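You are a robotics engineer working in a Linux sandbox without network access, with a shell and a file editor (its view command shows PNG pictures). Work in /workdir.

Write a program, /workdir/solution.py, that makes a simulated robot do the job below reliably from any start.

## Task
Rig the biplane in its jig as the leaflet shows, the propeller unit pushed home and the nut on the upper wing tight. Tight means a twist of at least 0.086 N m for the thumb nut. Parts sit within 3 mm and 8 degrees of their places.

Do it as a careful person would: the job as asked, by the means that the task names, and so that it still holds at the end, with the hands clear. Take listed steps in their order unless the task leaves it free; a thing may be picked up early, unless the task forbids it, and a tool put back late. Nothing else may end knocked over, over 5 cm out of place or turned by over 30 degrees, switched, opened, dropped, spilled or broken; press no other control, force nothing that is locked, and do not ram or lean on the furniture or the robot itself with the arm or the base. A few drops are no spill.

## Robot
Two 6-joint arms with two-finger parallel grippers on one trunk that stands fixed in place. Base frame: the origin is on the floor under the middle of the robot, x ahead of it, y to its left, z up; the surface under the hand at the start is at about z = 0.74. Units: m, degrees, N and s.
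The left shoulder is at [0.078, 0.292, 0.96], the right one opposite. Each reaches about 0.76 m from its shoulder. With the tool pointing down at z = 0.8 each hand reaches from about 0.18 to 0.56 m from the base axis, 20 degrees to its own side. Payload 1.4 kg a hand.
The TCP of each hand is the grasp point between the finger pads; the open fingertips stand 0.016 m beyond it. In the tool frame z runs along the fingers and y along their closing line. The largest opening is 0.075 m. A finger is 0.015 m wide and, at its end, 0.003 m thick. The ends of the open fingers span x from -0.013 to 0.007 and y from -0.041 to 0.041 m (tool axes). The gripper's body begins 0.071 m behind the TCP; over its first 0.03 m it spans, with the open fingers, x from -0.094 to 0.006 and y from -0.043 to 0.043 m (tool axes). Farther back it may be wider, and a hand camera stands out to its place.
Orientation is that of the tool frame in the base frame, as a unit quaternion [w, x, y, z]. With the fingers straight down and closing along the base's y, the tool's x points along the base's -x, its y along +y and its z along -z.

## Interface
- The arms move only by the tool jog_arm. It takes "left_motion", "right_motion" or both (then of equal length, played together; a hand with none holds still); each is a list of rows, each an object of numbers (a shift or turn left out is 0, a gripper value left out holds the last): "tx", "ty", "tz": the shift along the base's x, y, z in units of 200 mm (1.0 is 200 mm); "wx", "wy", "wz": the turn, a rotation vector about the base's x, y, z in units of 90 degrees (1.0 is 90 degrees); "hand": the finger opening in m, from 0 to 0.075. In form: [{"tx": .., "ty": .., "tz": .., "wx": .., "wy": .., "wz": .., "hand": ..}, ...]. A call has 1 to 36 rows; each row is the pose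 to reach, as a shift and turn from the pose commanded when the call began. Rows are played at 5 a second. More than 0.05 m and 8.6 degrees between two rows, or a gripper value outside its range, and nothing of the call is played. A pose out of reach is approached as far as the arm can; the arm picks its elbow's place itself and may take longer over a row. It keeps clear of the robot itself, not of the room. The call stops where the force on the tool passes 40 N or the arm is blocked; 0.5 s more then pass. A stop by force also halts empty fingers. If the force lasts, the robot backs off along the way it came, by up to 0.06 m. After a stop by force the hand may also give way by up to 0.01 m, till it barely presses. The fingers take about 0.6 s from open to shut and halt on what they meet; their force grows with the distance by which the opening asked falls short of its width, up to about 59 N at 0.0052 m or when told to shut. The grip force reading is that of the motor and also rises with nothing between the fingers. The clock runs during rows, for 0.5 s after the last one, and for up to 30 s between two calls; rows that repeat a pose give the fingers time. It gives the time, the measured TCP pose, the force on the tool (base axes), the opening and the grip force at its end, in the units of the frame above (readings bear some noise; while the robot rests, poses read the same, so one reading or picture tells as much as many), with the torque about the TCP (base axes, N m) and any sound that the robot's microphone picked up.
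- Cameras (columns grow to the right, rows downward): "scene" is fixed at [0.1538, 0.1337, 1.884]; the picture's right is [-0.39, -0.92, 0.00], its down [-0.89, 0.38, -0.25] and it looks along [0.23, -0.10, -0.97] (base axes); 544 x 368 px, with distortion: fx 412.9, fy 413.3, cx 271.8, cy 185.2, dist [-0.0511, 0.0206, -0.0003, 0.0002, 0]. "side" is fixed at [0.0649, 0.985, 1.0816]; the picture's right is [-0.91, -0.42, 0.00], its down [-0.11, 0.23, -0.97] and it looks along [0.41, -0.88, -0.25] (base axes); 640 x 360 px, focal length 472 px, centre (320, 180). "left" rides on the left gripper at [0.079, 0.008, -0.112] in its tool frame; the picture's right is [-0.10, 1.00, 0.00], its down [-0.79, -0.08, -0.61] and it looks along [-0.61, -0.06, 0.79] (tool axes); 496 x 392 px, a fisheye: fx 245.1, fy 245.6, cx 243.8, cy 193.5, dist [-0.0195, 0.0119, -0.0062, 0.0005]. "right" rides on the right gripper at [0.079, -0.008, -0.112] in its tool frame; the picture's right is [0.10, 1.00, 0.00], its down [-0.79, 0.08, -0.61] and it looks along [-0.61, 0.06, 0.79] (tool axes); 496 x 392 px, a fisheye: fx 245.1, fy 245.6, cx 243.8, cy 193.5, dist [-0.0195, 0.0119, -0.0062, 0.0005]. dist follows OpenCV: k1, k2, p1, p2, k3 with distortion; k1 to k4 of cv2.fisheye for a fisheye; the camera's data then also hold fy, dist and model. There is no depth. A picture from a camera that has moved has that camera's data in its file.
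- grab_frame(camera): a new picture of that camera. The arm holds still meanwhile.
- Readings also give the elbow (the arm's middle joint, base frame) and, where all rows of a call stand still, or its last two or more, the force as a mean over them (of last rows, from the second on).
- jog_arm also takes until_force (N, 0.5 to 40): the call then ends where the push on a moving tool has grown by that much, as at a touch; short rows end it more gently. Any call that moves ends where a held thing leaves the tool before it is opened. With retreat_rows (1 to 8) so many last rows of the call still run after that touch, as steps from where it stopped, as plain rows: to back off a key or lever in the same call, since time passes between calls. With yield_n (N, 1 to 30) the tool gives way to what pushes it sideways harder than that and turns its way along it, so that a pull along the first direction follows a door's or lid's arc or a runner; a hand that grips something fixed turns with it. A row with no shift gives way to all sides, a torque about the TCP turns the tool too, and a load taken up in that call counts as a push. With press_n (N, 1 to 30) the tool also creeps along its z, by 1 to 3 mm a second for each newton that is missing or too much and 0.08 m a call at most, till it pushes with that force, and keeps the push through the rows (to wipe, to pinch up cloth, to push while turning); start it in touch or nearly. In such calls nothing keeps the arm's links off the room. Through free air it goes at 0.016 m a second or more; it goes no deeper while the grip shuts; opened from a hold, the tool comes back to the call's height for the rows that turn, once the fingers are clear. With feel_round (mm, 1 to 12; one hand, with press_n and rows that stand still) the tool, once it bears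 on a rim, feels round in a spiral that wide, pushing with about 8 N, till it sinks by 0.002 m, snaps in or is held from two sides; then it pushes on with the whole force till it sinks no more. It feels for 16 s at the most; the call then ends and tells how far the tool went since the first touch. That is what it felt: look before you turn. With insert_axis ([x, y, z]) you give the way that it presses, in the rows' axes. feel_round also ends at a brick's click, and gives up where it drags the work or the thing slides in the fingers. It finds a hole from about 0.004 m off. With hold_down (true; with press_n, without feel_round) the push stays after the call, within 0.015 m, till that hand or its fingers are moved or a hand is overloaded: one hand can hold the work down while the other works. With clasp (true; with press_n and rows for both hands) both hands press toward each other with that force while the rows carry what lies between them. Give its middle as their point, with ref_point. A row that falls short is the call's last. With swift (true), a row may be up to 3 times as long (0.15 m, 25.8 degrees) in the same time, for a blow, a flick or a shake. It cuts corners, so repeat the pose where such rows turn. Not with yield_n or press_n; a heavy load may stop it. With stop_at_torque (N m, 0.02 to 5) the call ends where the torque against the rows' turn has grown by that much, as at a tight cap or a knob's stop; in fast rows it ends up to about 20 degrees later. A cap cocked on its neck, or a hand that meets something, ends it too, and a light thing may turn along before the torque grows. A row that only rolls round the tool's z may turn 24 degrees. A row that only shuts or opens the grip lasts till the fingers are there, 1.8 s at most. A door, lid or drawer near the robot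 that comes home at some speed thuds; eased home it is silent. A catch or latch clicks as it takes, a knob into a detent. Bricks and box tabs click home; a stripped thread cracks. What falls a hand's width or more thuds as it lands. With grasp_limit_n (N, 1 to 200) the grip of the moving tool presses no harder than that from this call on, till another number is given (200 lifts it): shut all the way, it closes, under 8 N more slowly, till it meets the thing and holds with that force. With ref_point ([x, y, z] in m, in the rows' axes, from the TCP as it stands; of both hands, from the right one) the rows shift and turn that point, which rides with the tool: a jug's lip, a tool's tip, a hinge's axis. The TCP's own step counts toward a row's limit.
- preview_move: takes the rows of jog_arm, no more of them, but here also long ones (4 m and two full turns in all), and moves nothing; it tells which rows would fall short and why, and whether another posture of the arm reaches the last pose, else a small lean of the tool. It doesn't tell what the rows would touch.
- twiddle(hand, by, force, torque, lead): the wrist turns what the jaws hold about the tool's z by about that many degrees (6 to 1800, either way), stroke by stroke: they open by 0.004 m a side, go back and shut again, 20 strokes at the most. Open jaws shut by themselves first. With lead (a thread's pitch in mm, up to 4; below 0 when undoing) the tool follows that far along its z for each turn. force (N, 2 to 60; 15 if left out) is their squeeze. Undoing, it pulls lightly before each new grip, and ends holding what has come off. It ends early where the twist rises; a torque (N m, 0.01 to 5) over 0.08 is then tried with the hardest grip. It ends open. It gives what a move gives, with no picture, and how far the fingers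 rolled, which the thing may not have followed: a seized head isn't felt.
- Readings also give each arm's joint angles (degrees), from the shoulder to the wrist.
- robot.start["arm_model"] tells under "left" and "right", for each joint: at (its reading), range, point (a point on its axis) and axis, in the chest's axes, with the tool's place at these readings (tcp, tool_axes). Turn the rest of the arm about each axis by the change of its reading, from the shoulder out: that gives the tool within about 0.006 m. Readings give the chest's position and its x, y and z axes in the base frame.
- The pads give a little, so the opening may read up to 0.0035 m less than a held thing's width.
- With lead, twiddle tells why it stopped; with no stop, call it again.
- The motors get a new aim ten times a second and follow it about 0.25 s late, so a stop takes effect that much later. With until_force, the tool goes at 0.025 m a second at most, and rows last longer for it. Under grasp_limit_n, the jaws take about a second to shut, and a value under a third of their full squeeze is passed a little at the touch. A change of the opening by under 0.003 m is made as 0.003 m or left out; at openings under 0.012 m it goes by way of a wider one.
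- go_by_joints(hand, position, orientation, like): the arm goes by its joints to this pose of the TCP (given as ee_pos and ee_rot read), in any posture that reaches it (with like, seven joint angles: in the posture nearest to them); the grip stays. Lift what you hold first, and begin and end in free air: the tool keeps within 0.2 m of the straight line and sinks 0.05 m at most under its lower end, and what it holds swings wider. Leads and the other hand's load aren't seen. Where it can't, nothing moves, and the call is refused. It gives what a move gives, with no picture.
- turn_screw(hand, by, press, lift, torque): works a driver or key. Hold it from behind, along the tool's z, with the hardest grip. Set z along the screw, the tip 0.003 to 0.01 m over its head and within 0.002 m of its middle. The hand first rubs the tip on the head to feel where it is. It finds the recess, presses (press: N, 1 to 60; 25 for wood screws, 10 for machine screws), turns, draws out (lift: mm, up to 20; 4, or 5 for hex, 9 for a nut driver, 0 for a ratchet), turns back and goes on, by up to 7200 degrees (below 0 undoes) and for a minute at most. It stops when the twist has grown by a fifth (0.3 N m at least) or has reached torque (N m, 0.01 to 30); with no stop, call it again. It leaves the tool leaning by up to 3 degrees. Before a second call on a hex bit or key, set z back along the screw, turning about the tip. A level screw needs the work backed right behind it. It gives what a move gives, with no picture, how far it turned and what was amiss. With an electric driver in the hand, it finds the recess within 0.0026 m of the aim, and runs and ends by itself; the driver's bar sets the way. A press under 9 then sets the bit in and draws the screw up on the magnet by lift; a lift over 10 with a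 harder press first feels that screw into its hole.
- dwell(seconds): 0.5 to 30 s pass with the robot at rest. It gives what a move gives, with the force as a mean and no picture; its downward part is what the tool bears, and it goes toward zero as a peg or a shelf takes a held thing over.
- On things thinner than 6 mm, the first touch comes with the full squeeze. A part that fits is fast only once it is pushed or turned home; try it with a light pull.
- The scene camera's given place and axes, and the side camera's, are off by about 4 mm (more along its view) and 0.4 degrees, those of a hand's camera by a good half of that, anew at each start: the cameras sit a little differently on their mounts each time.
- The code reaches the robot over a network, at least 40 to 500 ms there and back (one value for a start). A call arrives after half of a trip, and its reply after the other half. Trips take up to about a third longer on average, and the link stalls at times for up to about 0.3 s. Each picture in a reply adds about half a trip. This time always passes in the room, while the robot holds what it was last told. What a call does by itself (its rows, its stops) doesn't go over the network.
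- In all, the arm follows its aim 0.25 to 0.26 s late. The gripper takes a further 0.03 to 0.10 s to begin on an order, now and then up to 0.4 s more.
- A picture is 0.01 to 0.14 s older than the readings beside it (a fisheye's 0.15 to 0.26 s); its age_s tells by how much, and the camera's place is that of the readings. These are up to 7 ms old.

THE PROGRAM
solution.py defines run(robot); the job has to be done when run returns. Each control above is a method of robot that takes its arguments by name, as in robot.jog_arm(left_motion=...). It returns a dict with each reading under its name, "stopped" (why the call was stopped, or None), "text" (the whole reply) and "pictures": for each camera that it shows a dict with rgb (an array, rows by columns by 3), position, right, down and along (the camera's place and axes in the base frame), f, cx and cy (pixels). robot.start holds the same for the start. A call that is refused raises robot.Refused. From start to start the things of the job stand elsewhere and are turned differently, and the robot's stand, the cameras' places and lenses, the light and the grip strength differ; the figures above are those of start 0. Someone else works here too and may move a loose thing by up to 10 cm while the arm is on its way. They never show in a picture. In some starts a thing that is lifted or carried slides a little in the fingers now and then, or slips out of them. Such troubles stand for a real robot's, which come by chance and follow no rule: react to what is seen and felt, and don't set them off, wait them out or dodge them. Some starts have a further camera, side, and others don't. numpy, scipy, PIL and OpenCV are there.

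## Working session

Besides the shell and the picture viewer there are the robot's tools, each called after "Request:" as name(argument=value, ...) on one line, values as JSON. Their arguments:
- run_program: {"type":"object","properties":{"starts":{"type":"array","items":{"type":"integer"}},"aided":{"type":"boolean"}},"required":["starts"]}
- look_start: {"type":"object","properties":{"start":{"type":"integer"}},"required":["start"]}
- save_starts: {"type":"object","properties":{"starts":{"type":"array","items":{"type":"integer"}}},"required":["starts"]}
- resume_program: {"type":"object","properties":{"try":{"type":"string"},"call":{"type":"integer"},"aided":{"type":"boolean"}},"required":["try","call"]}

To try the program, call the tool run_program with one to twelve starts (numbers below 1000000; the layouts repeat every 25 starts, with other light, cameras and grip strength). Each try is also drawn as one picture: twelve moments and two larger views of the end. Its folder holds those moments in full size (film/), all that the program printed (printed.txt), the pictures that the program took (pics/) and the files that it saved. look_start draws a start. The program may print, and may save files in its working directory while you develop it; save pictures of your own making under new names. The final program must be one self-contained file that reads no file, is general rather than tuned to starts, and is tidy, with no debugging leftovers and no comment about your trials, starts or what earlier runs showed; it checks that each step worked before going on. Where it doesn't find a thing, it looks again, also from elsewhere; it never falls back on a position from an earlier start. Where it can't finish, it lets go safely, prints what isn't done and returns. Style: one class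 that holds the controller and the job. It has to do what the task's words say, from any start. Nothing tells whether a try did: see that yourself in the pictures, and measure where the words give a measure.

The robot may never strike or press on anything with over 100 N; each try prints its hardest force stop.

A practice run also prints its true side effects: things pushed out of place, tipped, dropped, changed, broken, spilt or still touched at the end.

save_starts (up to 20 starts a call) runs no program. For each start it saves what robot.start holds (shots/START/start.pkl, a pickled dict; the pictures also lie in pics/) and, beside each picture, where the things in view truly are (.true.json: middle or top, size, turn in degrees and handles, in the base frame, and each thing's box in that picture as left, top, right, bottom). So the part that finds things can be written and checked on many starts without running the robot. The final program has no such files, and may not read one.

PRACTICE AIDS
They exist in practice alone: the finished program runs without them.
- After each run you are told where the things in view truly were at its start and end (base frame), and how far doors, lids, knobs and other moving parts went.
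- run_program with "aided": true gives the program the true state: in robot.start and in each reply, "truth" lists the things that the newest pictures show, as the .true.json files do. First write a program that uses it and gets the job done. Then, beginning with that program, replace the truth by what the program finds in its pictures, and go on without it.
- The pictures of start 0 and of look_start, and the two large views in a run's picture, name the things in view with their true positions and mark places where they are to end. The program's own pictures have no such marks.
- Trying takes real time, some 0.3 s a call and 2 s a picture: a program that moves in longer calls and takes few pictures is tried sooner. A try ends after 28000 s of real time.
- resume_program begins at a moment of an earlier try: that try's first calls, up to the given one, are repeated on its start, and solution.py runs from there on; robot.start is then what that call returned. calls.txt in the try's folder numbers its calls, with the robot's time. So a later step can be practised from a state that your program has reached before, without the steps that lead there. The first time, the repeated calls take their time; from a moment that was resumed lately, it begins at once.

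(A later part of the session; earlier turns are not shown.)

View /workdir/v/a.png

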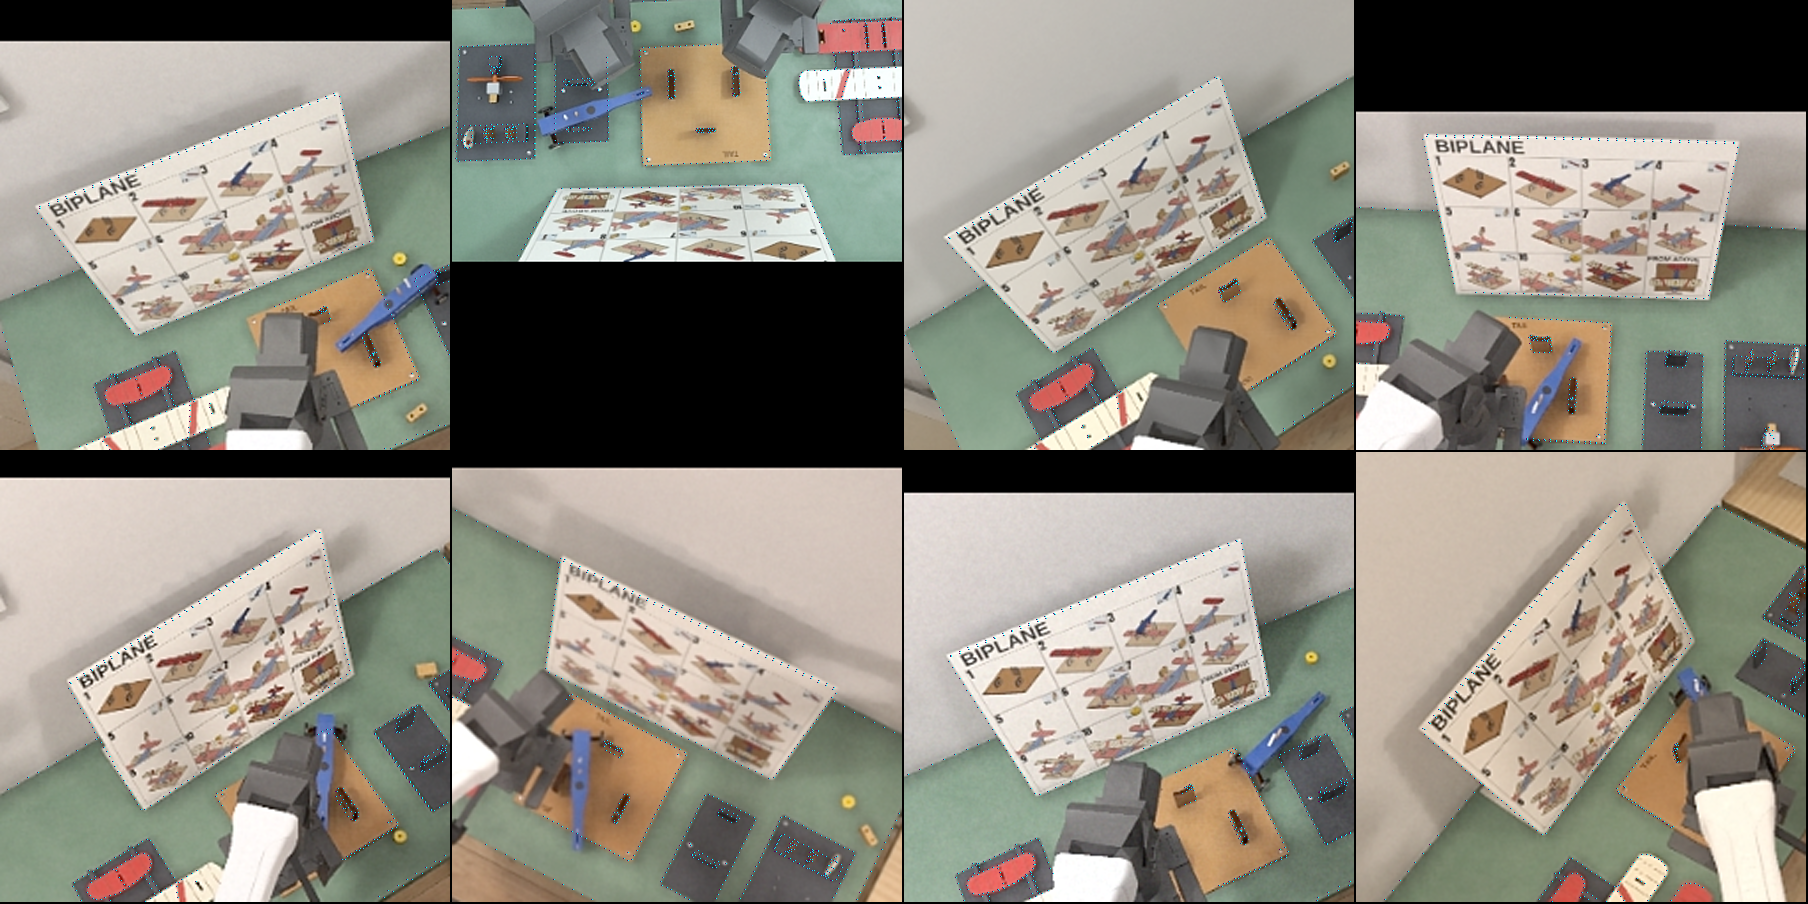

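```bash
cd /workdir && wc -l src/*.py && cat src/a_geometry.py
```

```text
  176 src/a_geometry.py
  242 src/b_models.py
  244 src/c_vision.py
   29 src/d_kit.py
  317 src/e_sense.py
  177 src/f_move.py
   74 src/g_job.py
    1 src/z_dev.py
 1260 total
"""Rigs the wooden biplane in its jig.

Every thing on the bench has a small model made of convex solids.  One Kalman
filter holds the poses of all things and the errors of both arms and is fed
with the models' edges as found in the pictures.  Grips, views and paths are
planned on a height map, and the soft joints are nudged until a part stands
over its seat.  Lengths are in m and angles in rad, but the models are in mm.
"""
import itertools
from types import SimpleNamespace as Bag

import cv2
import numpy as np
from scipy.spatial import ConvexHull, cKDTree
from scipy.spatial.transform import Rotation

MM, DEG = 1e-3, np.pi / 180
X, Y, Z = np.eye(3)
HANDS = ("left", "right")
OTHER = {"left": "right", "right": "left"}


# ---------------------------------------------------------------- geometry

def norm(v):
    return np.linalg.norm(v, axis=-1)


def unit(v):
    return v / (norm(v)[..., None] + 1e-12)


def skew(v):
    """The matrices of the cross product with v."""
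    v = np.asarray(v, float)
    m = np.zeros(v.shape + (3,))
    m[..., 2, 1], m[..., 0, 2], m[..., 1, 0] = v[..., 0], v[..., 1], v[..., 2]
    return m - m.swapaxes(-1, -2)


def pose(place=(0, 0, 0), turn=(0, 0, 0)):
    """Poses (4 by 4) from places and rotation vectors."""
    place, turn = np.broadcast_arrays(np.asarray(place, float), np.asarray(turn, float))
    angle = np.sqrt((turn * turn).sum(-1))[..., None, None] + 1e-12
    k = skew(turn) / angle
    m = np.zeros(place.shape[:-1] + (4, 4))
    m[..., :3, :3] = np.eye(3) + np.sin(angle) * k + (1 - np.cos(angle)) * (k @ k)
    m[..., :3, 3], m[..., 3, 3] = place, 1
    return m


def turned(axis, angle):
    return pose(turn=np.multiply.outer(angle, axis))


def from_axes(x, y, z, place):
    m = pose(place + 0 * x)
    m[..., :3, :3] = np.stack([x, y, z], -1)
    return m


def upright(up):
    """The shortest turn that points a direction upward."""
    axis = np.cross(unit(np.array(up, float)), Z)
    return turned(unit(axis) if norm(axis) > 1e-6 else X, np.arctan2(norm(axis), unit(np.array(up, float))[2]))


def inverse(m):
    out = np.zeros(m.shape)
    out[..., :3, :3] = m[..., :3, :3].swapaxes(-1, -2)
    out[..., :3, 3:] = -out[..., :3, :3] @ m[..., :3, 3:]
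    out[..., 3, 3] = 1
    return out


def apply(m, points):
    """Points (n by 3) or one point, moved by one pose or by many."""
    points = np.asarray(points, float)
    if points.ndim == 1:
        return m[..., :3, :3] @ points + m[..., :3, 3]
    return points @ m[..., :3, :3].swapaxes(-1, -2) + m[..., None, :3, 3]


def rotvec(m):
    return Rotation.from_matrix(m[..., :3, :3]).as_rotvec()


def shifted(m, step):
    """The pose m, shifted and turned about its own origin by six numbers."""
    out = pose(turn=step[..., 3:]) @ m
    out[..., :3, 3] = m[..., :3, 3] + step[..., :3]
    return out


def difference(to, start):
    """The six numbers that take one pose to another."""
    return np.r_[to[:3, 3] - start[:3, 3], rotvec(to @ inverse(start))]


def lever(point):
    """Takes a shift and turn about the origin to the same about a point."""
    m = np.eye(6)
    m[:3, 3:] = -skew(point)
    return m


def six(shift, turn):
    """Six numbers from shifts in mm and turns in degrees."""
    return np.r_[np.broadcast_to(shift, 3) * MM, np.broadcast_to(turn, 3) * DEG]


# -------------------------------------------------------------------- arms

UPPER_ARM, FOREARM, WRIST, TOOL = 0.264, (0.245, 0.06), 0.074, (0.1664, 0.044)
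JOINT_PLACES = [(0, 0, 0), (0.02, 0, 0), (0, 0, UPPER_ARM), (FOREARM[0], 0, FOREARM[1]), (WRIST, 0, 0), (0, 0, 0)]
JOINT_AXES = np.array([Z, Y, Y, Y, Z, X])
JOINT_SIGNS = {"left": np.array([-1, 1, 1, 1, 1, -1]), "right": np.array([1, 1, 1, 1, -1, 1])}
JOINT_LOW = np.array([-110, -70, -63, -85, -78, -115]) * DEG
JOINT_HIGH = np.array([110, 110, 78, 85, 78, 115]) * DEG
FLANGE = pose((TOOL[0], 0, -TOOL[1]), 90 * DEG * Y)
STIFFNESS = np.array([80, 80, 80, 10, 10, 10.0])
DEAD_BAND = np.array([0.45, 1.4, 0.9, 1.15, 1.1, 0.8]) * DEG


def links(base, q):
    """The frames of the six links and of the tool."""
    out = [base]
    for j in range(6):
        out.append(out[-1] @ pose(JOINT_PLACES[j], q[..., j, None] * JOINT_AXES[j]))
    return np.stack(out[1:] + [out[-1] @ FLANGE], -3)


def screws(frames):
    """How the tool moves about the origin with each joint (6 by 6)."""
    axes = (frames[..., :6, :3, :3] @ JOINT_AXES[:, :, None])[..., 0]
    return np.concatenate([np.cross(frames[..., :6, :3, 3], axes), axes], -1).swapaxes(-1, -2)


def weight_torques(frames):
    """What the arm's own weight asks of each joint."""
    masses = [(0, 0, 0, 0), (1.3, 0, 0, 0.13), (1.0, 0.12, 0, 0.03), (0.45, 0.04, 0, 0.02), (0.4, 0.02, 0, 0.02), (0.8, 0.075, 0, -0.005)]
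    twists, total, out = screws(frames), 0, []
    for j in reversed(range(6)):
        force = -9.81 * masses[j][0] * Z
        moment = np.cross(apply(frames[..., j, :, :], masses[j][1:]), force)
        total = total + np.concatenate([force + 0 * moment, moment], -1)
        out.append((twists[..., j] * total).sum(-1))
    return np.stack(out[::-1], -1)


def joints_for(base, tool):
    """The joint angles of tool poses; out of reach the elbow's is beyond its range."""
    m = inverse(base) @ tool
    wrist = m[..., :3, 3] - TOOL[0] * m[..., :3, 2] - TOOL[1] * m[..., :3, 0]
    q1 = np.arctan2(wrist[..., 1], wrist[..., 0])
    m = turned(Z, -q1) @ m
    along, across = m[..., :3, 2], m[..., :3, 1]
    q5 = np.arcsin(np.clip(along[..., 1], -1, 1))
    pitch = np.arctan2(-along[..., 2], along[..., 0])
    sin, cos = np.sin(pitch), np.cos(pitch)
    level = across[..., 1] * np.cos(q5) - (across[..., 0] * cos - across[..., 2] * sin) * np.sin(q5)
    q6 = np.arctan2(across[..., 0] * sin + across[..., 2] * cos, level)
    r = np.hypot(wrist[..., 0], wrist[..., 1]) - JOINT_PLACES[1][0] - WRIST * cos
    z = wrist[..., 2] + WRIST * sin
    forearm = np.hypot(*FOREARM)
    bend = np.arccos(np.clip((r * r + z * z - UPPER_ARM**2 - forearm**2) / (2 * UPPER_ARM * forearm), -1, 1))
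    q2 = np.arctan2(r, z) - np.arctan2(forearm * np.sin(bend), UPPER_ARM + forearm * np.cos(bend))
    q3 = bend - np.arctan2(*FOREARM)
    return np.stack([q1, q2, q3, pitch - q2 - q3, q5, q6], -1)


def joint_room(q):
    """How far the joints are from the nearest end of a range."""
    return np.minimum(q - JOINT_LOW, JOINT_HIGH - q).min(-1)
```

```bash
cd /workdir && cat src/b_models.py src/d_kit.py
```

```text
# ------------------------------------------------------------------ models

PAINTS = dict(
    green=(100, 140, 112), mdf=(200, 145, 85), burnt=(62, 34, 20), grey=(66, 66, 74), red=(205, 62, 55),
    cream=(240, 235, 210), blue=(52, 92, 190), birch=(215, 180, 120), walnut=(130, 75, 35), yellow=(225, 195, 40),
    steel=(190, 190, 195), orange=(225, 110, 35), black=(40, 40, 42), hole=(30, 22, 20), paper=(225, 222, 215),
    robot=(55, 52, 52))
BOTH = (-1, 1)


def hull(points, paint, side=None, axis=2):
    """A convex solid; its faces that don't look along the axis may have another paint."""
    return np.array(points, float), paint, side, axis


def prism(outline, a, b, paint, side=None, axis=2):
    return hull([np.insert(np.array(p, float), axis, h) for h in (a, b) for p in outline], paint, side, axis)


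def box(x0, x1, y0, y1, z0, z1, paint, side=None, axis=2):
    return hull(list(itertools.product((x0, x1), (y0, y1), (z0, z1))), paint, side, axis)


def ring(u, v, r, n=12):
    return [(u + r * np.cos(a), v + r * np.sin(a)) for a in (np.arange(n) + 0.5) * 2 * np.pi / n]


def oblong(u, v, du, dv):
    return [(u + i * du, v + j * dv) for i in BOTH for j in BOTH]


def mirrored(outline):
    return [(u, k * v) for u, v in outline for k in BOTH]


def rod(u, v, r, a, b, paint, axis=2, n=8):
    return prism(ring(u, v, r, n), a, b, paint, None, axis)


def mark(outline, level, paint, axis=2):
    """A patch of paint, or a hole's mouth, on a face."""
    return prism(outline, level - 0.03, level + 0.03, paint, "flat", axis)


def bench():
    return [box(-150, 332, -469, 488.6, -25, 0, "green")]


def jig():
    plate, top, post, thick, wide, notch, ears = 8.9, 44.7, 80, 3, 16, 58.6, 63.7
    solids = [box(-68, 135.3, -109.7, 109.7, 0, plate, "mdf"),
              box(post - thick, post + thick, -wide, wide, plate, notch, "mdf", "burnt", 0)]
    for k in BOTH:
        solids += [box(-24, 24, k * 50, k * 60, plate, top, "mdf", "burnt", 1),
                   rod(-12, k * 55, 1.8, top, 51.7, "steel"),
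                   prism([(k * 5.9, notch), (k * wide, notch), (k * wide, ears), (k * 10.3, ears)], post - thick, post + thick, "mdf", "burnt", 0)]
        solids += [mark(ring(0, 26.8, 9.1, 14), k * y, "burnt", 1) for y in (50, 60)]
        solids += [mark(ring(x, k * 100, 3.2, 8), plate, "steel") for x in (-58.2, 125.9)]
    return solids


def rack():
    x0, x1, plate = -32.8, 201.3, 4.9
    return [box(x0, x1, -69.8, 69.8, 0, plate, "grey")] + [box(x0, x1, k * 32, k * 40, plate, 14.7, "grey") for k in BOTH]


def stand():
    plate, x0, x1, wide, top = 4.7, -26.8, -18.8, 22, 43.6
    solids = [box(-90.8, 79.1, -46, 46, 0, plate, "grey"), box(x0, x1, -wide, wide, plate, top, "grey"),
              box(54.1, 60, -16, 16, plate, 58.4, "grey")]
    for k in BOTH:
        solids += [box(x0, x1, k * 13.9, k * wide, top, 50.6, "grey"), mark(ring(-10.9, k * 32.1, 3.2, 8), plate, "steel")]
    return solids


def tray():
    plate = 5
    return [box(-154.8, 44.7, -67.7, 67.7, 0, plate, "grey"), box(-15, 15, -56, 56, plate, 15.5, "grey"),
            box(-133.8, -115.8, -8.8, 8.8, plate, 19.6, "grey"), box(-113.8, -104, -4.8, 4.8, plate, 24.7, "grey")]


def leaflet():
    return [prism([(x + k, z) for x, z in ((-68, 0), (15, 290)) for k in (0, 3)], -211, 211, "paper", None, 1)]


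def wing_outline():
    return mirrored([(-26, 128), (-20, 136.8), (-6, 140), (14.1, 137.7), (26, 129.7)])


def lower_wing():
    top, middle, span, long, inner, socket = 4, -2, 95.8, 11.5, 7.8, 10.9
    solids = [prism(wing_outline(), 0, top, "red")]
    for k in BOTH:
        solids += [box(-22, 18.2, k * 13.9, k * 17.1, top, 8, "burnt"),
                   prism(oblong(middle, k * span, long, 5), top, socket, "burnt"),
                   mark(oblong(-12, k * 55, 2, 2), top, "hole")]
        solids += [mark(oblong(middle + j * (long + inner) / 2, k * span, (long - inner) / 2, 2.1), socket, "birch") for j in BOTH]
    return solids


def upper_wing():
    top = 4
    solids = [prism(wing_outline(), 0, top, "cream")]
    for k in BOTH:
        solids += [mark(oblong(k * 9, 0, 2, 2), top, "hole"), mark(oblong(0, k * 95.8, 10.3, 1.8), top, "hole"),
                   mark([(-24, k * 48.5), (-24, k * 59.8), (24, k * 79.5), (24, k * 68)], top, "red")]
    return solids


def tailplane():
    top = 3
    return [prism(mirrored([(-19, 16.3), (-12.2, 46), (-2.2, 54), (11.8, 54), (19, 46)]), 0, top, "red"),
            mark(oblong(0, 0, 6.4, 1.6), top, "hole")] + [mark(oblong(k * 13, 0, 1.6, 1.6), top, "hole") for k in BOTH]


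def fuselage():
    nose, waist, boom, end, wide, slim, top, belly, under, chin = -55.2, 40, 75.6, 137.7, 13, 7.4, 28.2, -5, 13.1, -4.5
    axle, low, track = -40.4, -23.7, 31.9
    sides = [[(nose, 0), (waist, 0), (waist, top), (-32, top), (nose, 25.3)],
             [(nose, 0), (nose, chin), (-29, belly), (-26.5, 0)],
             [(26.5, 0), (30, belly), (waist, belly), (waist, 0)]]
    solids = [prism(outline, -wide, wide, "blue", None, 1) for outline in sides]
    solids += [hull([(x, k * w, z) for x, w, z0 in ((waist, wide, belly), (boom, slim, under)) for k in BOTH for z in (z0, top)], "blue"),
               box(boom, end, -slim, slim, under, top, "blue"),
               rod(-11, 0, 2.2, top, 64, "steel"), rod(7, 0, 2, top, 56, "birch"),
               mark(ring(31.4, 0, 7.9, 14), top, "grey"), mark(oblong(118.5, 0, 5.1, 1.5), top, "hole"),
               mark(oblong(0, 11, 6.6, 7.2), nose, "hole", 0)]
    for k in BOTH:
        solids += [rod(118.5 + k * 13, 0, 1.6, top, 32, "birch", n=6), mark(oblong(-6.7, 11.5, 46.5, 1.7), k * wide, "cream", 1),
                   rod(axle, low, 13.8, k * (track - 2.1), k * (track + 2.1), "black", 1, 14),
                   mark(ring(axle, low, 8, 10), k * (track + 2.1), "cream", 1),
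                   prism([(k * 4, chin), (k * 7.5, chin), (k * (track - 2.1), low + 3.6), (k * (track - 2.1), low)], axle - 4.3, axle + 4.3, "walnut", None, 0)]
    return solids


def strut():
    tab, wide, waist, foot, lower, upper, head = 7.8, 11.4, 6, 7.5, 24.8, 41.8, 54.6
    pieces = [[(6, 0), (tab, 2), (tab, foot)], [(wide, foot), (wide, 16), (waist, lower)], [(waist, lower), (waist, upper)],
              [(waist, upper), (wide, 51.2), (wide, head)], [(tab, head), (tab, 57.4), (6, 60)]]
    return [prism([(k * w, z) for w, z in piece for k in BOTH], -1.5, 1.5, "walnut", "burnt", 1) for piece in pieces]


def fin():
    root, half = 15.9, 1.5
    return [prism([(-13.5, root), (-5.1, 40.6), (4, 50.7), (16.1, 49.9), (21.3, 36), (18.5, root)], -half, half, "cream", None, 1),
            box(-6, 6, -half, half, 0, root, "cream")] + [mark(oblong(10.9, 32.4, 3.2, 14.6), k * half, "red", 1) for k in BOTH]


def propeller():
    front = -21
    blades = [hull([(-28 + i * dx + j * 0.8, k * y, k * i * dz) for y, dx, dz in ((3, 1.5, 3), (24, 2, 5), (48, 1, 2.5)) for i in BOTH for j in BOTH], "orange")
              for k in BOTH]
    return [box(front, 0, -10.5, 10.5, -10, 10, "steel"), box(0, 12.8, -6, 6, -6, 6, "birch", "burnt"),
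            rod(0, 0, 4.1, -33, front, "orange", 0, 10)] + blades


def pylon():
    top = 22
    return [prism([(i * x, j * y) for x, y in ((17, 4.4), (15.4, 6)) for i in BOTH for j in BOTH], 0, top, "birch")] + [
        mark(oblong(k * 9, 0, 2.3, 2.3), z, "hole") for k in BOTH for z in (0, top)]


def nut():
    top = 13
    return [rod(0, 0, 9.5, 0, top, "yellow", n=20)] + [mark(ring(0, 0, 2, 8), z, "hole") for z in (0, top)]


def finger(k, *corners):
    """A piece of a finger from corners (x, inner y, outer y, z)."""
    return hull([(x, k * y, z) for x, inner, outer, z in corners for y in (inner, outer)], "robot")


def robot_pieces():
    """Each piece of an arm: its link (6 is the tool), its jaw, the spacing of its skin, its solids."""
    pieces = []
    for k in BOTH:
        pieces += [(6, k, 2.5, [finger(k, (7, 0, 3, 16), (-7, 0, 3, 16), (7, 0, 6.5, 0), (-19, 0, 5, 0))]),
                   (6, k, 6, [finger(k, (7, 0, 6.5, 0), (-19, 0, 5, 0), (7, 0, 17, -28), (-50, 2, 11, -28))]),
                   (6, k, 14, [finger(k, (8, 0, 17, -28), (-50, 2, 11, -28), (8, 6, 27, -56), (-94, 6, 22, -42), (-94, 6, 33, -66), (0, 6, 30, -66))])]
    camera = prism([(93, -101), (65, -123), (85, -149), (113, -127)], -26, 26, "robot", None, 1)
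    return pieces + [(6, 0, 14, [box(-94, 7, -43, 43, -95, -57, "robot"), camera]),
                     (6, 0, 24, [rod(-44, 0, 33, -195, -95, "robot"), box(-15, 75, -8, 8, -140, -120, "robot")]),
                     (3, 0, 30, [box(-35, 105, -38, 38, -35, 75, "robot")]),
                     (2, 0, 40, [prism([(-35, -35), (-35, 35), (50, 95), (245, 95), (245, 25), (40, -35)], -40, 40, "robot", None, 1)]),
                     (1, 0, 50, [box(-38, 38, -48, 48, 60, 295, "robot")])]


def skin_of(corners, spacing):
    """Points all over a convex solid."""
    points = []
    for triangle in corners[ConvexHull(corners).simplices]:
        n = int(2 * norm(triangle - np.roll(triangle, 1, 0)).max() / spacing) + 1
        i, j = np.triu_indices(n + 1)
        points.append(np.c_[i, j - i, n - j] / n @ triangle)
    points = np.vstack(points)
    order = np.argsort(-norm(points - corners.mean(0)))
    tree, taken, kept = cKDTree(points), np.zeros(len(points), bool), []
    for i in order:
        if not taken[i]:
            kept.append(i)
            taken[tree.query_ball_point(points[i], 0.75 * spacing)] = True
    return points[kept]


def build(solids, spacing=None):
    """Faces, edges and, given a spacing, skin points of a model."""
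    shape = Bag(solids=[], paints=[], spacing=spacing and spacing * MM)
    corners, planes, edges, flat, skin = [], [], [], [], []
    for points, paint, side, axis in solids:
        points, own = points * MM, []
        for plane in ConvexHull(points).equations:
            if not any(plane[:3] @ other[:3] > 0.99999 for other in own):
                own.append(plane)
        own = np.array(own)
        on = np.abs(points @ own[:, :3].T + own[:, 3]) < 2e-6
        for a, b in itertools.combinations(range(len(own)), 2):
            shared = np.flatnonzero(on[:, a] & on[:, b])
            if len(shared) > 1:
                along = points[shared] @ np.cross(own[a, :3], own[b, :3])
                i, j = shared[along.argmin()], shared[along.argmax()]
                if norm(points[i] - points[j]) > 0.4 * MM:
                    edges.append((len(corners) + i, len(corners) + j, len(planes) + a, len(planes) + b))
        shape.paints += [side if side in PAINTS and abs(plane[axis]) < 0.9 else paint for plane in own]
        shape.solids.append(Bag(faces=slice(len(planes), len(planes) + len(own)), points=points, flat=side == "flat"))
        flat += [side == "flat"] * len(own)
        corners += list(points)
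        planes += list(own)
        if spacing and side != "flat":
            skin += [(point, paint) for point in skin_of(points, shape.spacing)]
    shape.corners, shape.edges, planes = np.array(corners), np.array(edges), np.array(planes)
    shape.normals, shape.offsets = planes[:, :3], -planes[:, 3]
    shape.colours = np.array([PAINTS[paint] for paint in shape.paints], float)
    first, second = shape.edges[:, 2:].T
    shape.sharp = ((shape.normals[first] * shape.normals[second]).sum(1) < 0.8) & ~np.array(flat)[first]
    shape.centres = np.array([(s.points.min(0) + s.points.max(0)) / 2 for s in shape.solids])
    shape.radii = np.array([norm(s.points - c).max() for s, c in zip(shape.solids, shape.centres)])
    shape.middle = (shape.corners.min(0) + shape.corners.max(0)) / 2
    shape.radius = norm(shape.corners - shape.middle).max()
    shape.skin, shape.skin_paints = np.array([point for point, _ in skin]), np.array([paint for _, paint in skin])
    return shape


# --------------------------------------------------------------------- kit

# Where the things are laid out, in mm from the jig, and how loosely (mm, degrees).
FIXTURES = dict(
    jig=(jig, (0, 0, 0), 8, 1), bench=(bench, (0, 0, 0), 8, 1), rack=(rack, (-70, 305, 0), 8, 1), stand=(stand, (13, -215, 0), 8, 1),
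    tray=(tray, (72, -365, 0), 8, 1), leaflet=(leaflet, (245, -20, 0), 25, 3))
PARTS = {
    "lower wing": Bag(model=lower_wing, paint="red", holder="rack", home=(0, 0, 14.8), ups=[Z, -Z]),
    "fuselage": Bag(model=fuselage, paint="blue", holder=None, ups=[(-0.26, 0, 0.97), (-0.17, 0, 0.98), Z, (0, 0.94, 0.3), (0, -0.94, 0.3)]),
    "tailplane": Bag(model=tailplane, paint="red", holder="rack", home=(162, 0, 14.8), ups=[Z, -Z]),
    "fin": Bag(model=fin, paint="cream", holder="tray", home=(0, -36, 5), ups=[Y, -Y]),
    "propeller": Bag(model=propeller, paint="orange", holder=None, ups=[Z, -Z]),
    "pylon": Bag(model=pylon, paint="birch", holder=None, ups=[Z, Y, X]),
    "left strut": Bag(model=strut, paint="walnut", holder="tray", home=(0, 36, 5), ups=[Y]),
    "right strut": Bag(model=strut, paint="walnut", holder="tray", home=(0, 0, 5), ups=[Y]),
    "upper wing": Bag(model=upper_wing, paint="cream", holder="rack", home=(82, 0, 14.8), ups=[Z, -Z]),
    "nut": Bag(model=nut, paint="yellow", holder=None, ups=[Z, Y]),
}
TABLE, OPEN = 0.74, 0.075
PARKED = np.array([25, -25, 30, 80, 0, 0]) * DEG
DRIFT = np.array([0.08, 0.08, 0.1, 0.2, 0.2, 0.2]) * DEG


def mismatch(seen, expected):
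    """How badly tones seen fit tones expected, allowing for light and shade."""
    miss = seen - expected
    return (norm(chroma(miss)) / (0.13 + 0.22 * norm(chroma(expected))))**2 + (miss.mean(-1) / 0.55)**2
```

```bash
cd /workdir && cat src/c_vision.py
```

```text
# ------------------------------------------------------------------ vision

def lens_of(picture):
    return Bag(focal=np.array([picture["f"], picture.get("fy", picture["f"])]), centre=np.array([picture["cx"], picture["cy"]]),
               fisheye=picture.get("model") == "fisheye", k=np.array(picture.get("dist", np.zeros(5)), float),
               size=np.array(picture["rgb"].shape[1::-1]))


def camera_pose(picture):
    axes = Rotation.from_matrix(np.array([picture["right"], picture["down"], picture["along"]]).T)
    return pose(picture["position"], axes.as_rotvec())


def project(lens, points):
    """Pixels of points in the camera's frame."""
    k = lens.k
    if lens.fisheye:
        r = np.hypot(points[..., 0], points[..., 1]) + 1e-12
        angle = np.arctan2(r, points[..., 2])
        s = np.minimum(angle * angle, 2.2)
        m = points[..., :2] * (angle * (1 + s * (k[0] + s * (k[1] + s * (k[2] + s * k[3])))) / r)[..., None]
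    else:
        m = points[..., :2] / np.maximum(points[..., 2:], 1e-3)
        x, y = m[..., 0], m[..., 1]
        s = np.minimum(x * x + y * y, 1.5)
        m = m * (1 + s * (k[0] + s * (k[1] + s * k[4])))[..., None] + np.stack(
            [2 * k[2] * x * y + k[3] * (s + 2 * x * x), k[2] * (s + 2 * y * y) + 2 * k[3] * x * y], -1)
    return m * lens.focal + lens.centre


def rays_of(lens, pixels):
    m, k = (pixels - lens.centre) / lens.focal, lens.k
    if lens.fisheye:
        angle = r = norm(m) + 1e-12
        for _ in range(4):
            s = np.minimum(angle * angle, 2.2)
            angle = r / (1 + s * (k[0] + s * (k[1] + s * (k[2] + s * k[3]))))
        return np.concatenate([m * (np.sin(angle) / r)[..., None], np.cos(angle)[..., None]], -1)
    rays = np.concatenate([m, np.ones_like(m[..., :1])], -1)
    for _ in range(4):
        rays[..., :2] += (pixels - project(lens, rays)) / lens.focal
    return unit(rays)


def in_picture(lens, pixels):
    inside = (pixels > 4).all(-1) & (pixels < lens.size - 5).all(-1)
    return inside & (norm(pixels - lens.centre) < 1.02 * lens.focal[0]) if lens.fisheye else inside


def cones(centres, radii, rays):
    """Which rays from the origin meet which balls."""
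    far = norm(centres)
    limit = np.where(far > radii, np.sqrt(np.maximum(far**2 - radii**2, 0)), -9)
    return centres @ rays.T >= limit[:, None]


def cast(bodies, eye, rays):
    """What each ray of a camera meets first among bodies (shape, pose)."""
    n = len(rays)
    hit = Bag(body=np.full(n, -1), face=np.zeros(n, int), depth=np.full(n, 9.0), colour=np.full((n, 3), np.nan), normal=np.zeros((n, 3)))
    back = inverse(eye)
    middles = apply(back, [apply(place, shape.middle) for shape, place in bodies])
    for i, near in enumerate(cones(middles, np.array([shape.radius for shape, _ in bodies]), rays)):
        if not near.any():
            continue
        (shape, place), near = bodies[i], np.flatnonzero(near)
        own = inverse(place) @ eye
        ways, gaps = rays[near] @ own[:3, :3].T, shape.offsets - shape.normals @ own[:3, 3]
        maybe = cones(shape.centres - own[:3, 3], shape.radii, ways)
        for s in np.flatnonzero(maybe.any(1)):
            faces, k = shape.solids[s].faces, near[maybe[s]]
            slope = shape.normals[faces] @ ways[maybe[s]].T + 1e-12
            depth = gaps[faces, None] / slope
            entry = np.where(slope < 0, depth, -9)
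            face, entry = entry.argmax(0), entry.max(0)
            nearer = (entry < np.where(slope >= 0, depth, 9).min(0)) & (entry > 0) & (entry < hit.depth[k])
            k = k[nearer]
            hit.depth[k], hit.face[k], hit.body[k] = entry[nearer], faces.start + face[nearer], i
    for i in np.unique(hit.body[hit.body >= 0]):
        (shape, place), k = bodies[i], hit.body == i
        hit.normal[k] = shape.normals[hit.face[k]] @ place[:3, :3].T
        hit.colour[k] = shape.colours[hit.face[k]] * (0.68 + 0.32 * hit.normal[k, 2:])
    return hit


def subset(bag, keep):
    return Bag(**{key: value[keep] for key, value in vars(bag).items()})


def tone(colour):
    return np.log(np.maximum(colour, 0) + 12)


def chroma(tones):
    return tones - tones.mean(-1, keepdims=True)


def edge_points(shape, own, lens, spacing):
    """Points along the edges that a model, posed in the camera's frame, turns to the camera."""
    front = shape.normals @ inverse(own)[:3, 3] > shape.offsets
    first, second = front[shape.edges[:, 2]], front[shape.edges[:, 3]]
    edges = shape.edges[(first ^ second) | (first & second & shape.sharp)]
    a, b = apply(own, shape.corners[edges[:, 0]]), apply(own, shape.corners[edges[:, 1]])
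    arc = np.arccos(np.clip((unit(a) * unit(b)).sum(1), -1, 1))
    length = arc * lens.focal[0]
    due = length / np.minimum(spacing * np.sqrt(np.maximum(length / 60, 1)), np.maximum(length, 2))
    count = np.where(due < 1, np.diff(np.floor(np.cumsum(due * (due < 1))), prepend=0), np.round(due)).astype(int)
    e = np.repeat(np.arange(len(edges)), count)
    share = (np.arange(len(e)) - np.repeat(np.cumsum(count) - count, count) + 0.5) / count[e]
    near, far = np.sin((1 - share) * arc[e]) / norm(a)[e], np.sin(share * arc[e]) / norm(b)[e]
    share = far / (near + far)
    points = a[e] + share[:, None] * (b - a)[e]
    pixel = project(lens, points)
    normal = unit(project(lens, points + 1e-4 * (b - a)[e]) - pixel)[:, ::-1] * [-1, 1]
    found = Bag(edge=edges[e], share=share, point=apply(inverse(own), points), pixel=pixel, normal=normal, depth=norm(points), length=length[e])
    return subset(found, (points[:, 2] > 0.4 * found.depth) & in_picture(lens, pixel))


def outline(bodies, wanted, lens, eye, spacing, ignored=()):
    """The visible edge points of some bodies, with the tones expected on their two sides."""
    parts = [edge_points(bodies[i][0], inverse(eye) @ bodies[i][1], lens, spacing) for i in wanted]
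    edges = Bag(**{key: np.concatenate([vars(part)[key] for part in parts]) for key in vars(parts[0])})
    edges.body = np.repeat(wanted, [len(part.depth) for part in parts])
    probes = edges.pixel[:, None] + np.array([-2, -0.4, 0.4, 2])[:, None] * edges.normal[:, None]
    hit = cast(bodies, eye, rays_of(lens, probes).reshape(-1, 3))
    body, face, depth = hit.body.reshape(-1, 4), hit.face.reshape(-1, 4)[:, 1:3], hit.depth.reshape(-1, 4)[:, 1:3]
    tones, normal = tone(hit.colour).reshape(-1, 4, 3), hit.normal.reshape(-1, 4, 3)
    own = (body[:, 1:3] == edges.body[:, None]) & ((face == edges.edge[:, 2:3]) | (face == edges.edge[:, 3:]))
    shows = ~(np.abs(tones[:, 2] - tones[:, 1]).max(1) < 0.03) | (np.ptp(depth, axis=1) > 4 * MM) | ((normal[:, 1] * normal[:, 2]).sum(1) < 0.8)
    outer, inner = tones[:, [0, 3]], tones[:, [1, 2]]
    edges.sides = np.where(np.isnan(outer), inner, (outer + inner) / 2)
    edges.weight = 1 / (1 + 4 * np.nan_to_num(np.abs(outer - inner)).max((1, 2)))
    edges.contrast = np.nan_to_num(np.abs(edges.sides[:, 1] - edges.sides[:, 0]).max(1), nan=0.3)
    return subset(edges, own.any(1) & shows & (depth.min(1) > 0.97 * edges.depth) & ~np.isin(body, ignored).any(1))


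def match(image, edges, reach, tint):
    """Adds to edge points the likeliest steps of colour along their normals, and how well these fit."""
    step, gap = (0.5, 3) if reach < 10 else (1.0, 2)
    along = np.arange(-reach - (gap + 1) * step, reach + (gap + 1.1) * step, step)
    points = edges.pixel[:, None] + along[:, None] * edges.normal[:, None]
    aside = (edges.normal[:, ::-1] * [1, -1] * np.clip(edges.length / 5, 0.3, 1.3)[:, None])[:, None]
    profile = sum(cv2.remap(image, (points + k * aside).astype(np.float32), None, cv2.INTER_CUBIC, borderMode=cv2.BORDER_REPLICATE)
                  for k in (-1, 0, 1)) / 3
    slope = norm(profile[:, gap + 1:1 - gap] - profile[:, gap - 1:-gap - 1]) / (2 * step)
    before, here, after = slope[:, :-2], slope[:, 1:-1], slope[:, 2:]
    offsets = along[gap + 1:-gap - 1] + step * 0.5 * (before - after) / np.minimum(before - 2 * here + after, -1e-6)
    strength = ((here >= before) & (here > after)) * here**2 / (here**2 + 7**2)
    peaks = np.argsort(-strength, 1)[:, :max(4, int(reach / 2))]
    rows = np.arange(len(peaks))[:, None]
    seen = tone(np.stack([profile[rows, peaks + 1], profile[rows, peaks + 1 + 2 * gap]], 2)) - tint
    known = ~np.isnan(edges.sides[:, None, :, 0])
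    expected = np.nan_to_num(edges.sides)[:, None]
    rise = 0.8 * (expected[:, :, 1] - expected[:, :, 0])
    miss, vivid = seen[:, :, 1] - seen[:, :, 0] - rise, norm(chroma(rise))
    cost = (norm(chroma(miss)) / (0.09 + 0.35 * vivid))**2 + (miss.mean(2) / (0.3 + 0.35 * np.abs(rise.mean(2))))**2
    each = (norm(chroma(seen - expected)) / (0.2 + 0.3 * vivid[..., None]))**2 + ((seen - expected).mean(3) / 0.7)**2
    cost = np.where(known.all(2), cost + 0.4 * each.sum(2), 1 + (each * known).sum(2))
    edges.offsets, edges.scores = offsets[rows, peaks], strength[rows, peaks] * np.exp(-cost / 2)
    return edges


def choose(edges, moved, sigma):
    """How far edge points that have moved along their normals are from their steps, and how surely."""
    miss = edges.offsets - moved[:, None]
    odds = edges.scores * np.exp(-0.5 * (miss / sigma)**2)
    total = odds.sum(1)
    return (odds * miss).sum(1) / (total + 1e-12), total / (total + 0.08)


def edge_slopes(lens, eye, points, normals):
    """Pixels of points, and how they move along their normals as the points move about the origin."""
    local = apply(inverse(eye), points)
    pixels = project(lens, local + 1e-5 * np.vstack([0 * X, X, Y, Z])[:, None])
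    slope = ((pixels[1:] - pixels[0]) * normals).sum(2).T / 1e-5 @ eye[:3, :3].T
    return pixels[0], np.c_[slope, np.cross(points, slope)]


def best_step(edges, slopes, covariance, rng):
    """The likeliest small motion of edge points, searched among draws from its covariance."""
    values, vectors = np.linalg.eigh(covariance)
    root = vectors * np.sqrt(np.maximum(values, 0))
    moves = slopes @ root
    spread, span = np.sqrt((moves**2).sum(1).mean()), int(np.abs(edges.offsets[edges.scores > 0]).max(initial=0)) + 8
    grid, rows = np.arange(-2 * span, 2 * span + 1) / 2, np.arange(len(moves))
    draws = 1.2 * rng.normal(size=(2500, 6))
    draws[0] = 0
    for width in np.geomspace(np.clip(spread / 3.5, 0.9, 4.5), 0.9, 4):
        odds = (edges.scores[:, None] * np.exp(-0.5 * ((edges.offsets[:, None] - grid[:, None]) / width)**2)).max(2)
        table = np.log1p(odds / 0.15) * edges.weight[:, None]**0.5
        cells = np.clip(np.rint(2 * (draws @ moves.T + span)).astype(int), 0, len(grid) - 1)
        merit = table[rows, cells].sum(1) * 0.3 - 0.5 * (draws**2).sum(1)
        elite = draws[np.argsort(-merit)[:25]]
        scatter = np.linalg.cholesky(np.linalg.inv(moves.T @ moves / len(moves) / (0.4 * width)**2 + 6 * np.eye(6)))
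        draws = np.vstack([elite, np.repeat(elite, 24, 0) + rng.normal(size=(600, 6)) @ scatter.T])
    return root @ elite[0]


# -------------------------------------------------------------- height maps

MAP_ORIGIN, MAP_CELLS = np.array([-0.1, -0.92]), (1120, 1840)


def height_map(bodies):
    """The highest point over each square millimetre of the room."""
    heights = np.zeros(MAP_CELLS, np.float32)
    for shape, place in bodies:
        normals = shape.normals @ place[:3, :3].T
        offsets = shape.offsets + normals @ place[:3, 3]
        for solid in shape.solids:
            if solid.flat:
                continue
            points = apply(place, solid.points)
            cells = (points[:, :2] - MAP_ORIGIN) / MM
            low, high = np.clip([np.floor(cells.min(0)), np.ceil(cells.max(0)) + 1], 0, MAP_CELLS).astype(int)
            if (high <= low).any():
                continue
            x, y = (np.float32(MAP_ORIGIN[k] + MM * np.arange(low[k], high[k])) for k in (0, 1))
            top = np.full(high - low, points[:, 2].max(), np.float32)
            for normal, offset in zip(normals[solid.faces], offsets[solid.faces]):
                if 0.15 < normal[2] < 0.99999:
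                    top = np.minimum(top, (offset - normal[0] * x[:, None] - normal[1] * y) / normal[2])
            inside = np.zeros(high - low, np.uint8)
            cv2.fillConvexPoly(inside, cv2.convexHull(np.rint(16 * (cells - low)[:, ::-1]).astype(np.int32)), 1, shift=4)
            patch = heights[low[0]:high[0], low[1]:high[1]]
            patch[:] = np.maximum(patch, top * inside)
    return {0: (heights, 1)}


def height_at(terrain, points, radius=0.0):
    """The highest point within about a radius of each of the points."""
    radius = int(round(1.25**np.round(np.log(radius / MM) / np.log(1.25)))) if radius >= 0.5 * MM else 0
    if radius not in terrain:
        heights, cell = terrain[0]
        while cell * 6 <= radius and cell < 16:
            heights, cell = np.maximum(heights[::2], heights[1::2]), cell * 2
            heights = np.maximum(heights[:, ::2], heights[:, 1::2])
        size = 2 * int(round(radius / cell)) + 1
        terrain[radius] = cv2.dilate(heights, cv2.getStructuringElement(cv2.MORPH_ELLIPSE, (size, size))), cell
    heights, cell = terrain[radius]
    i, j = (np.clip(((points[..., k] - MAP_ORIGIN[k]) / MM + 0.5).astype(int) // cell, 0, heights.shape[k] - 1) for k in (0, 1))
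    return heights[i, j]
```

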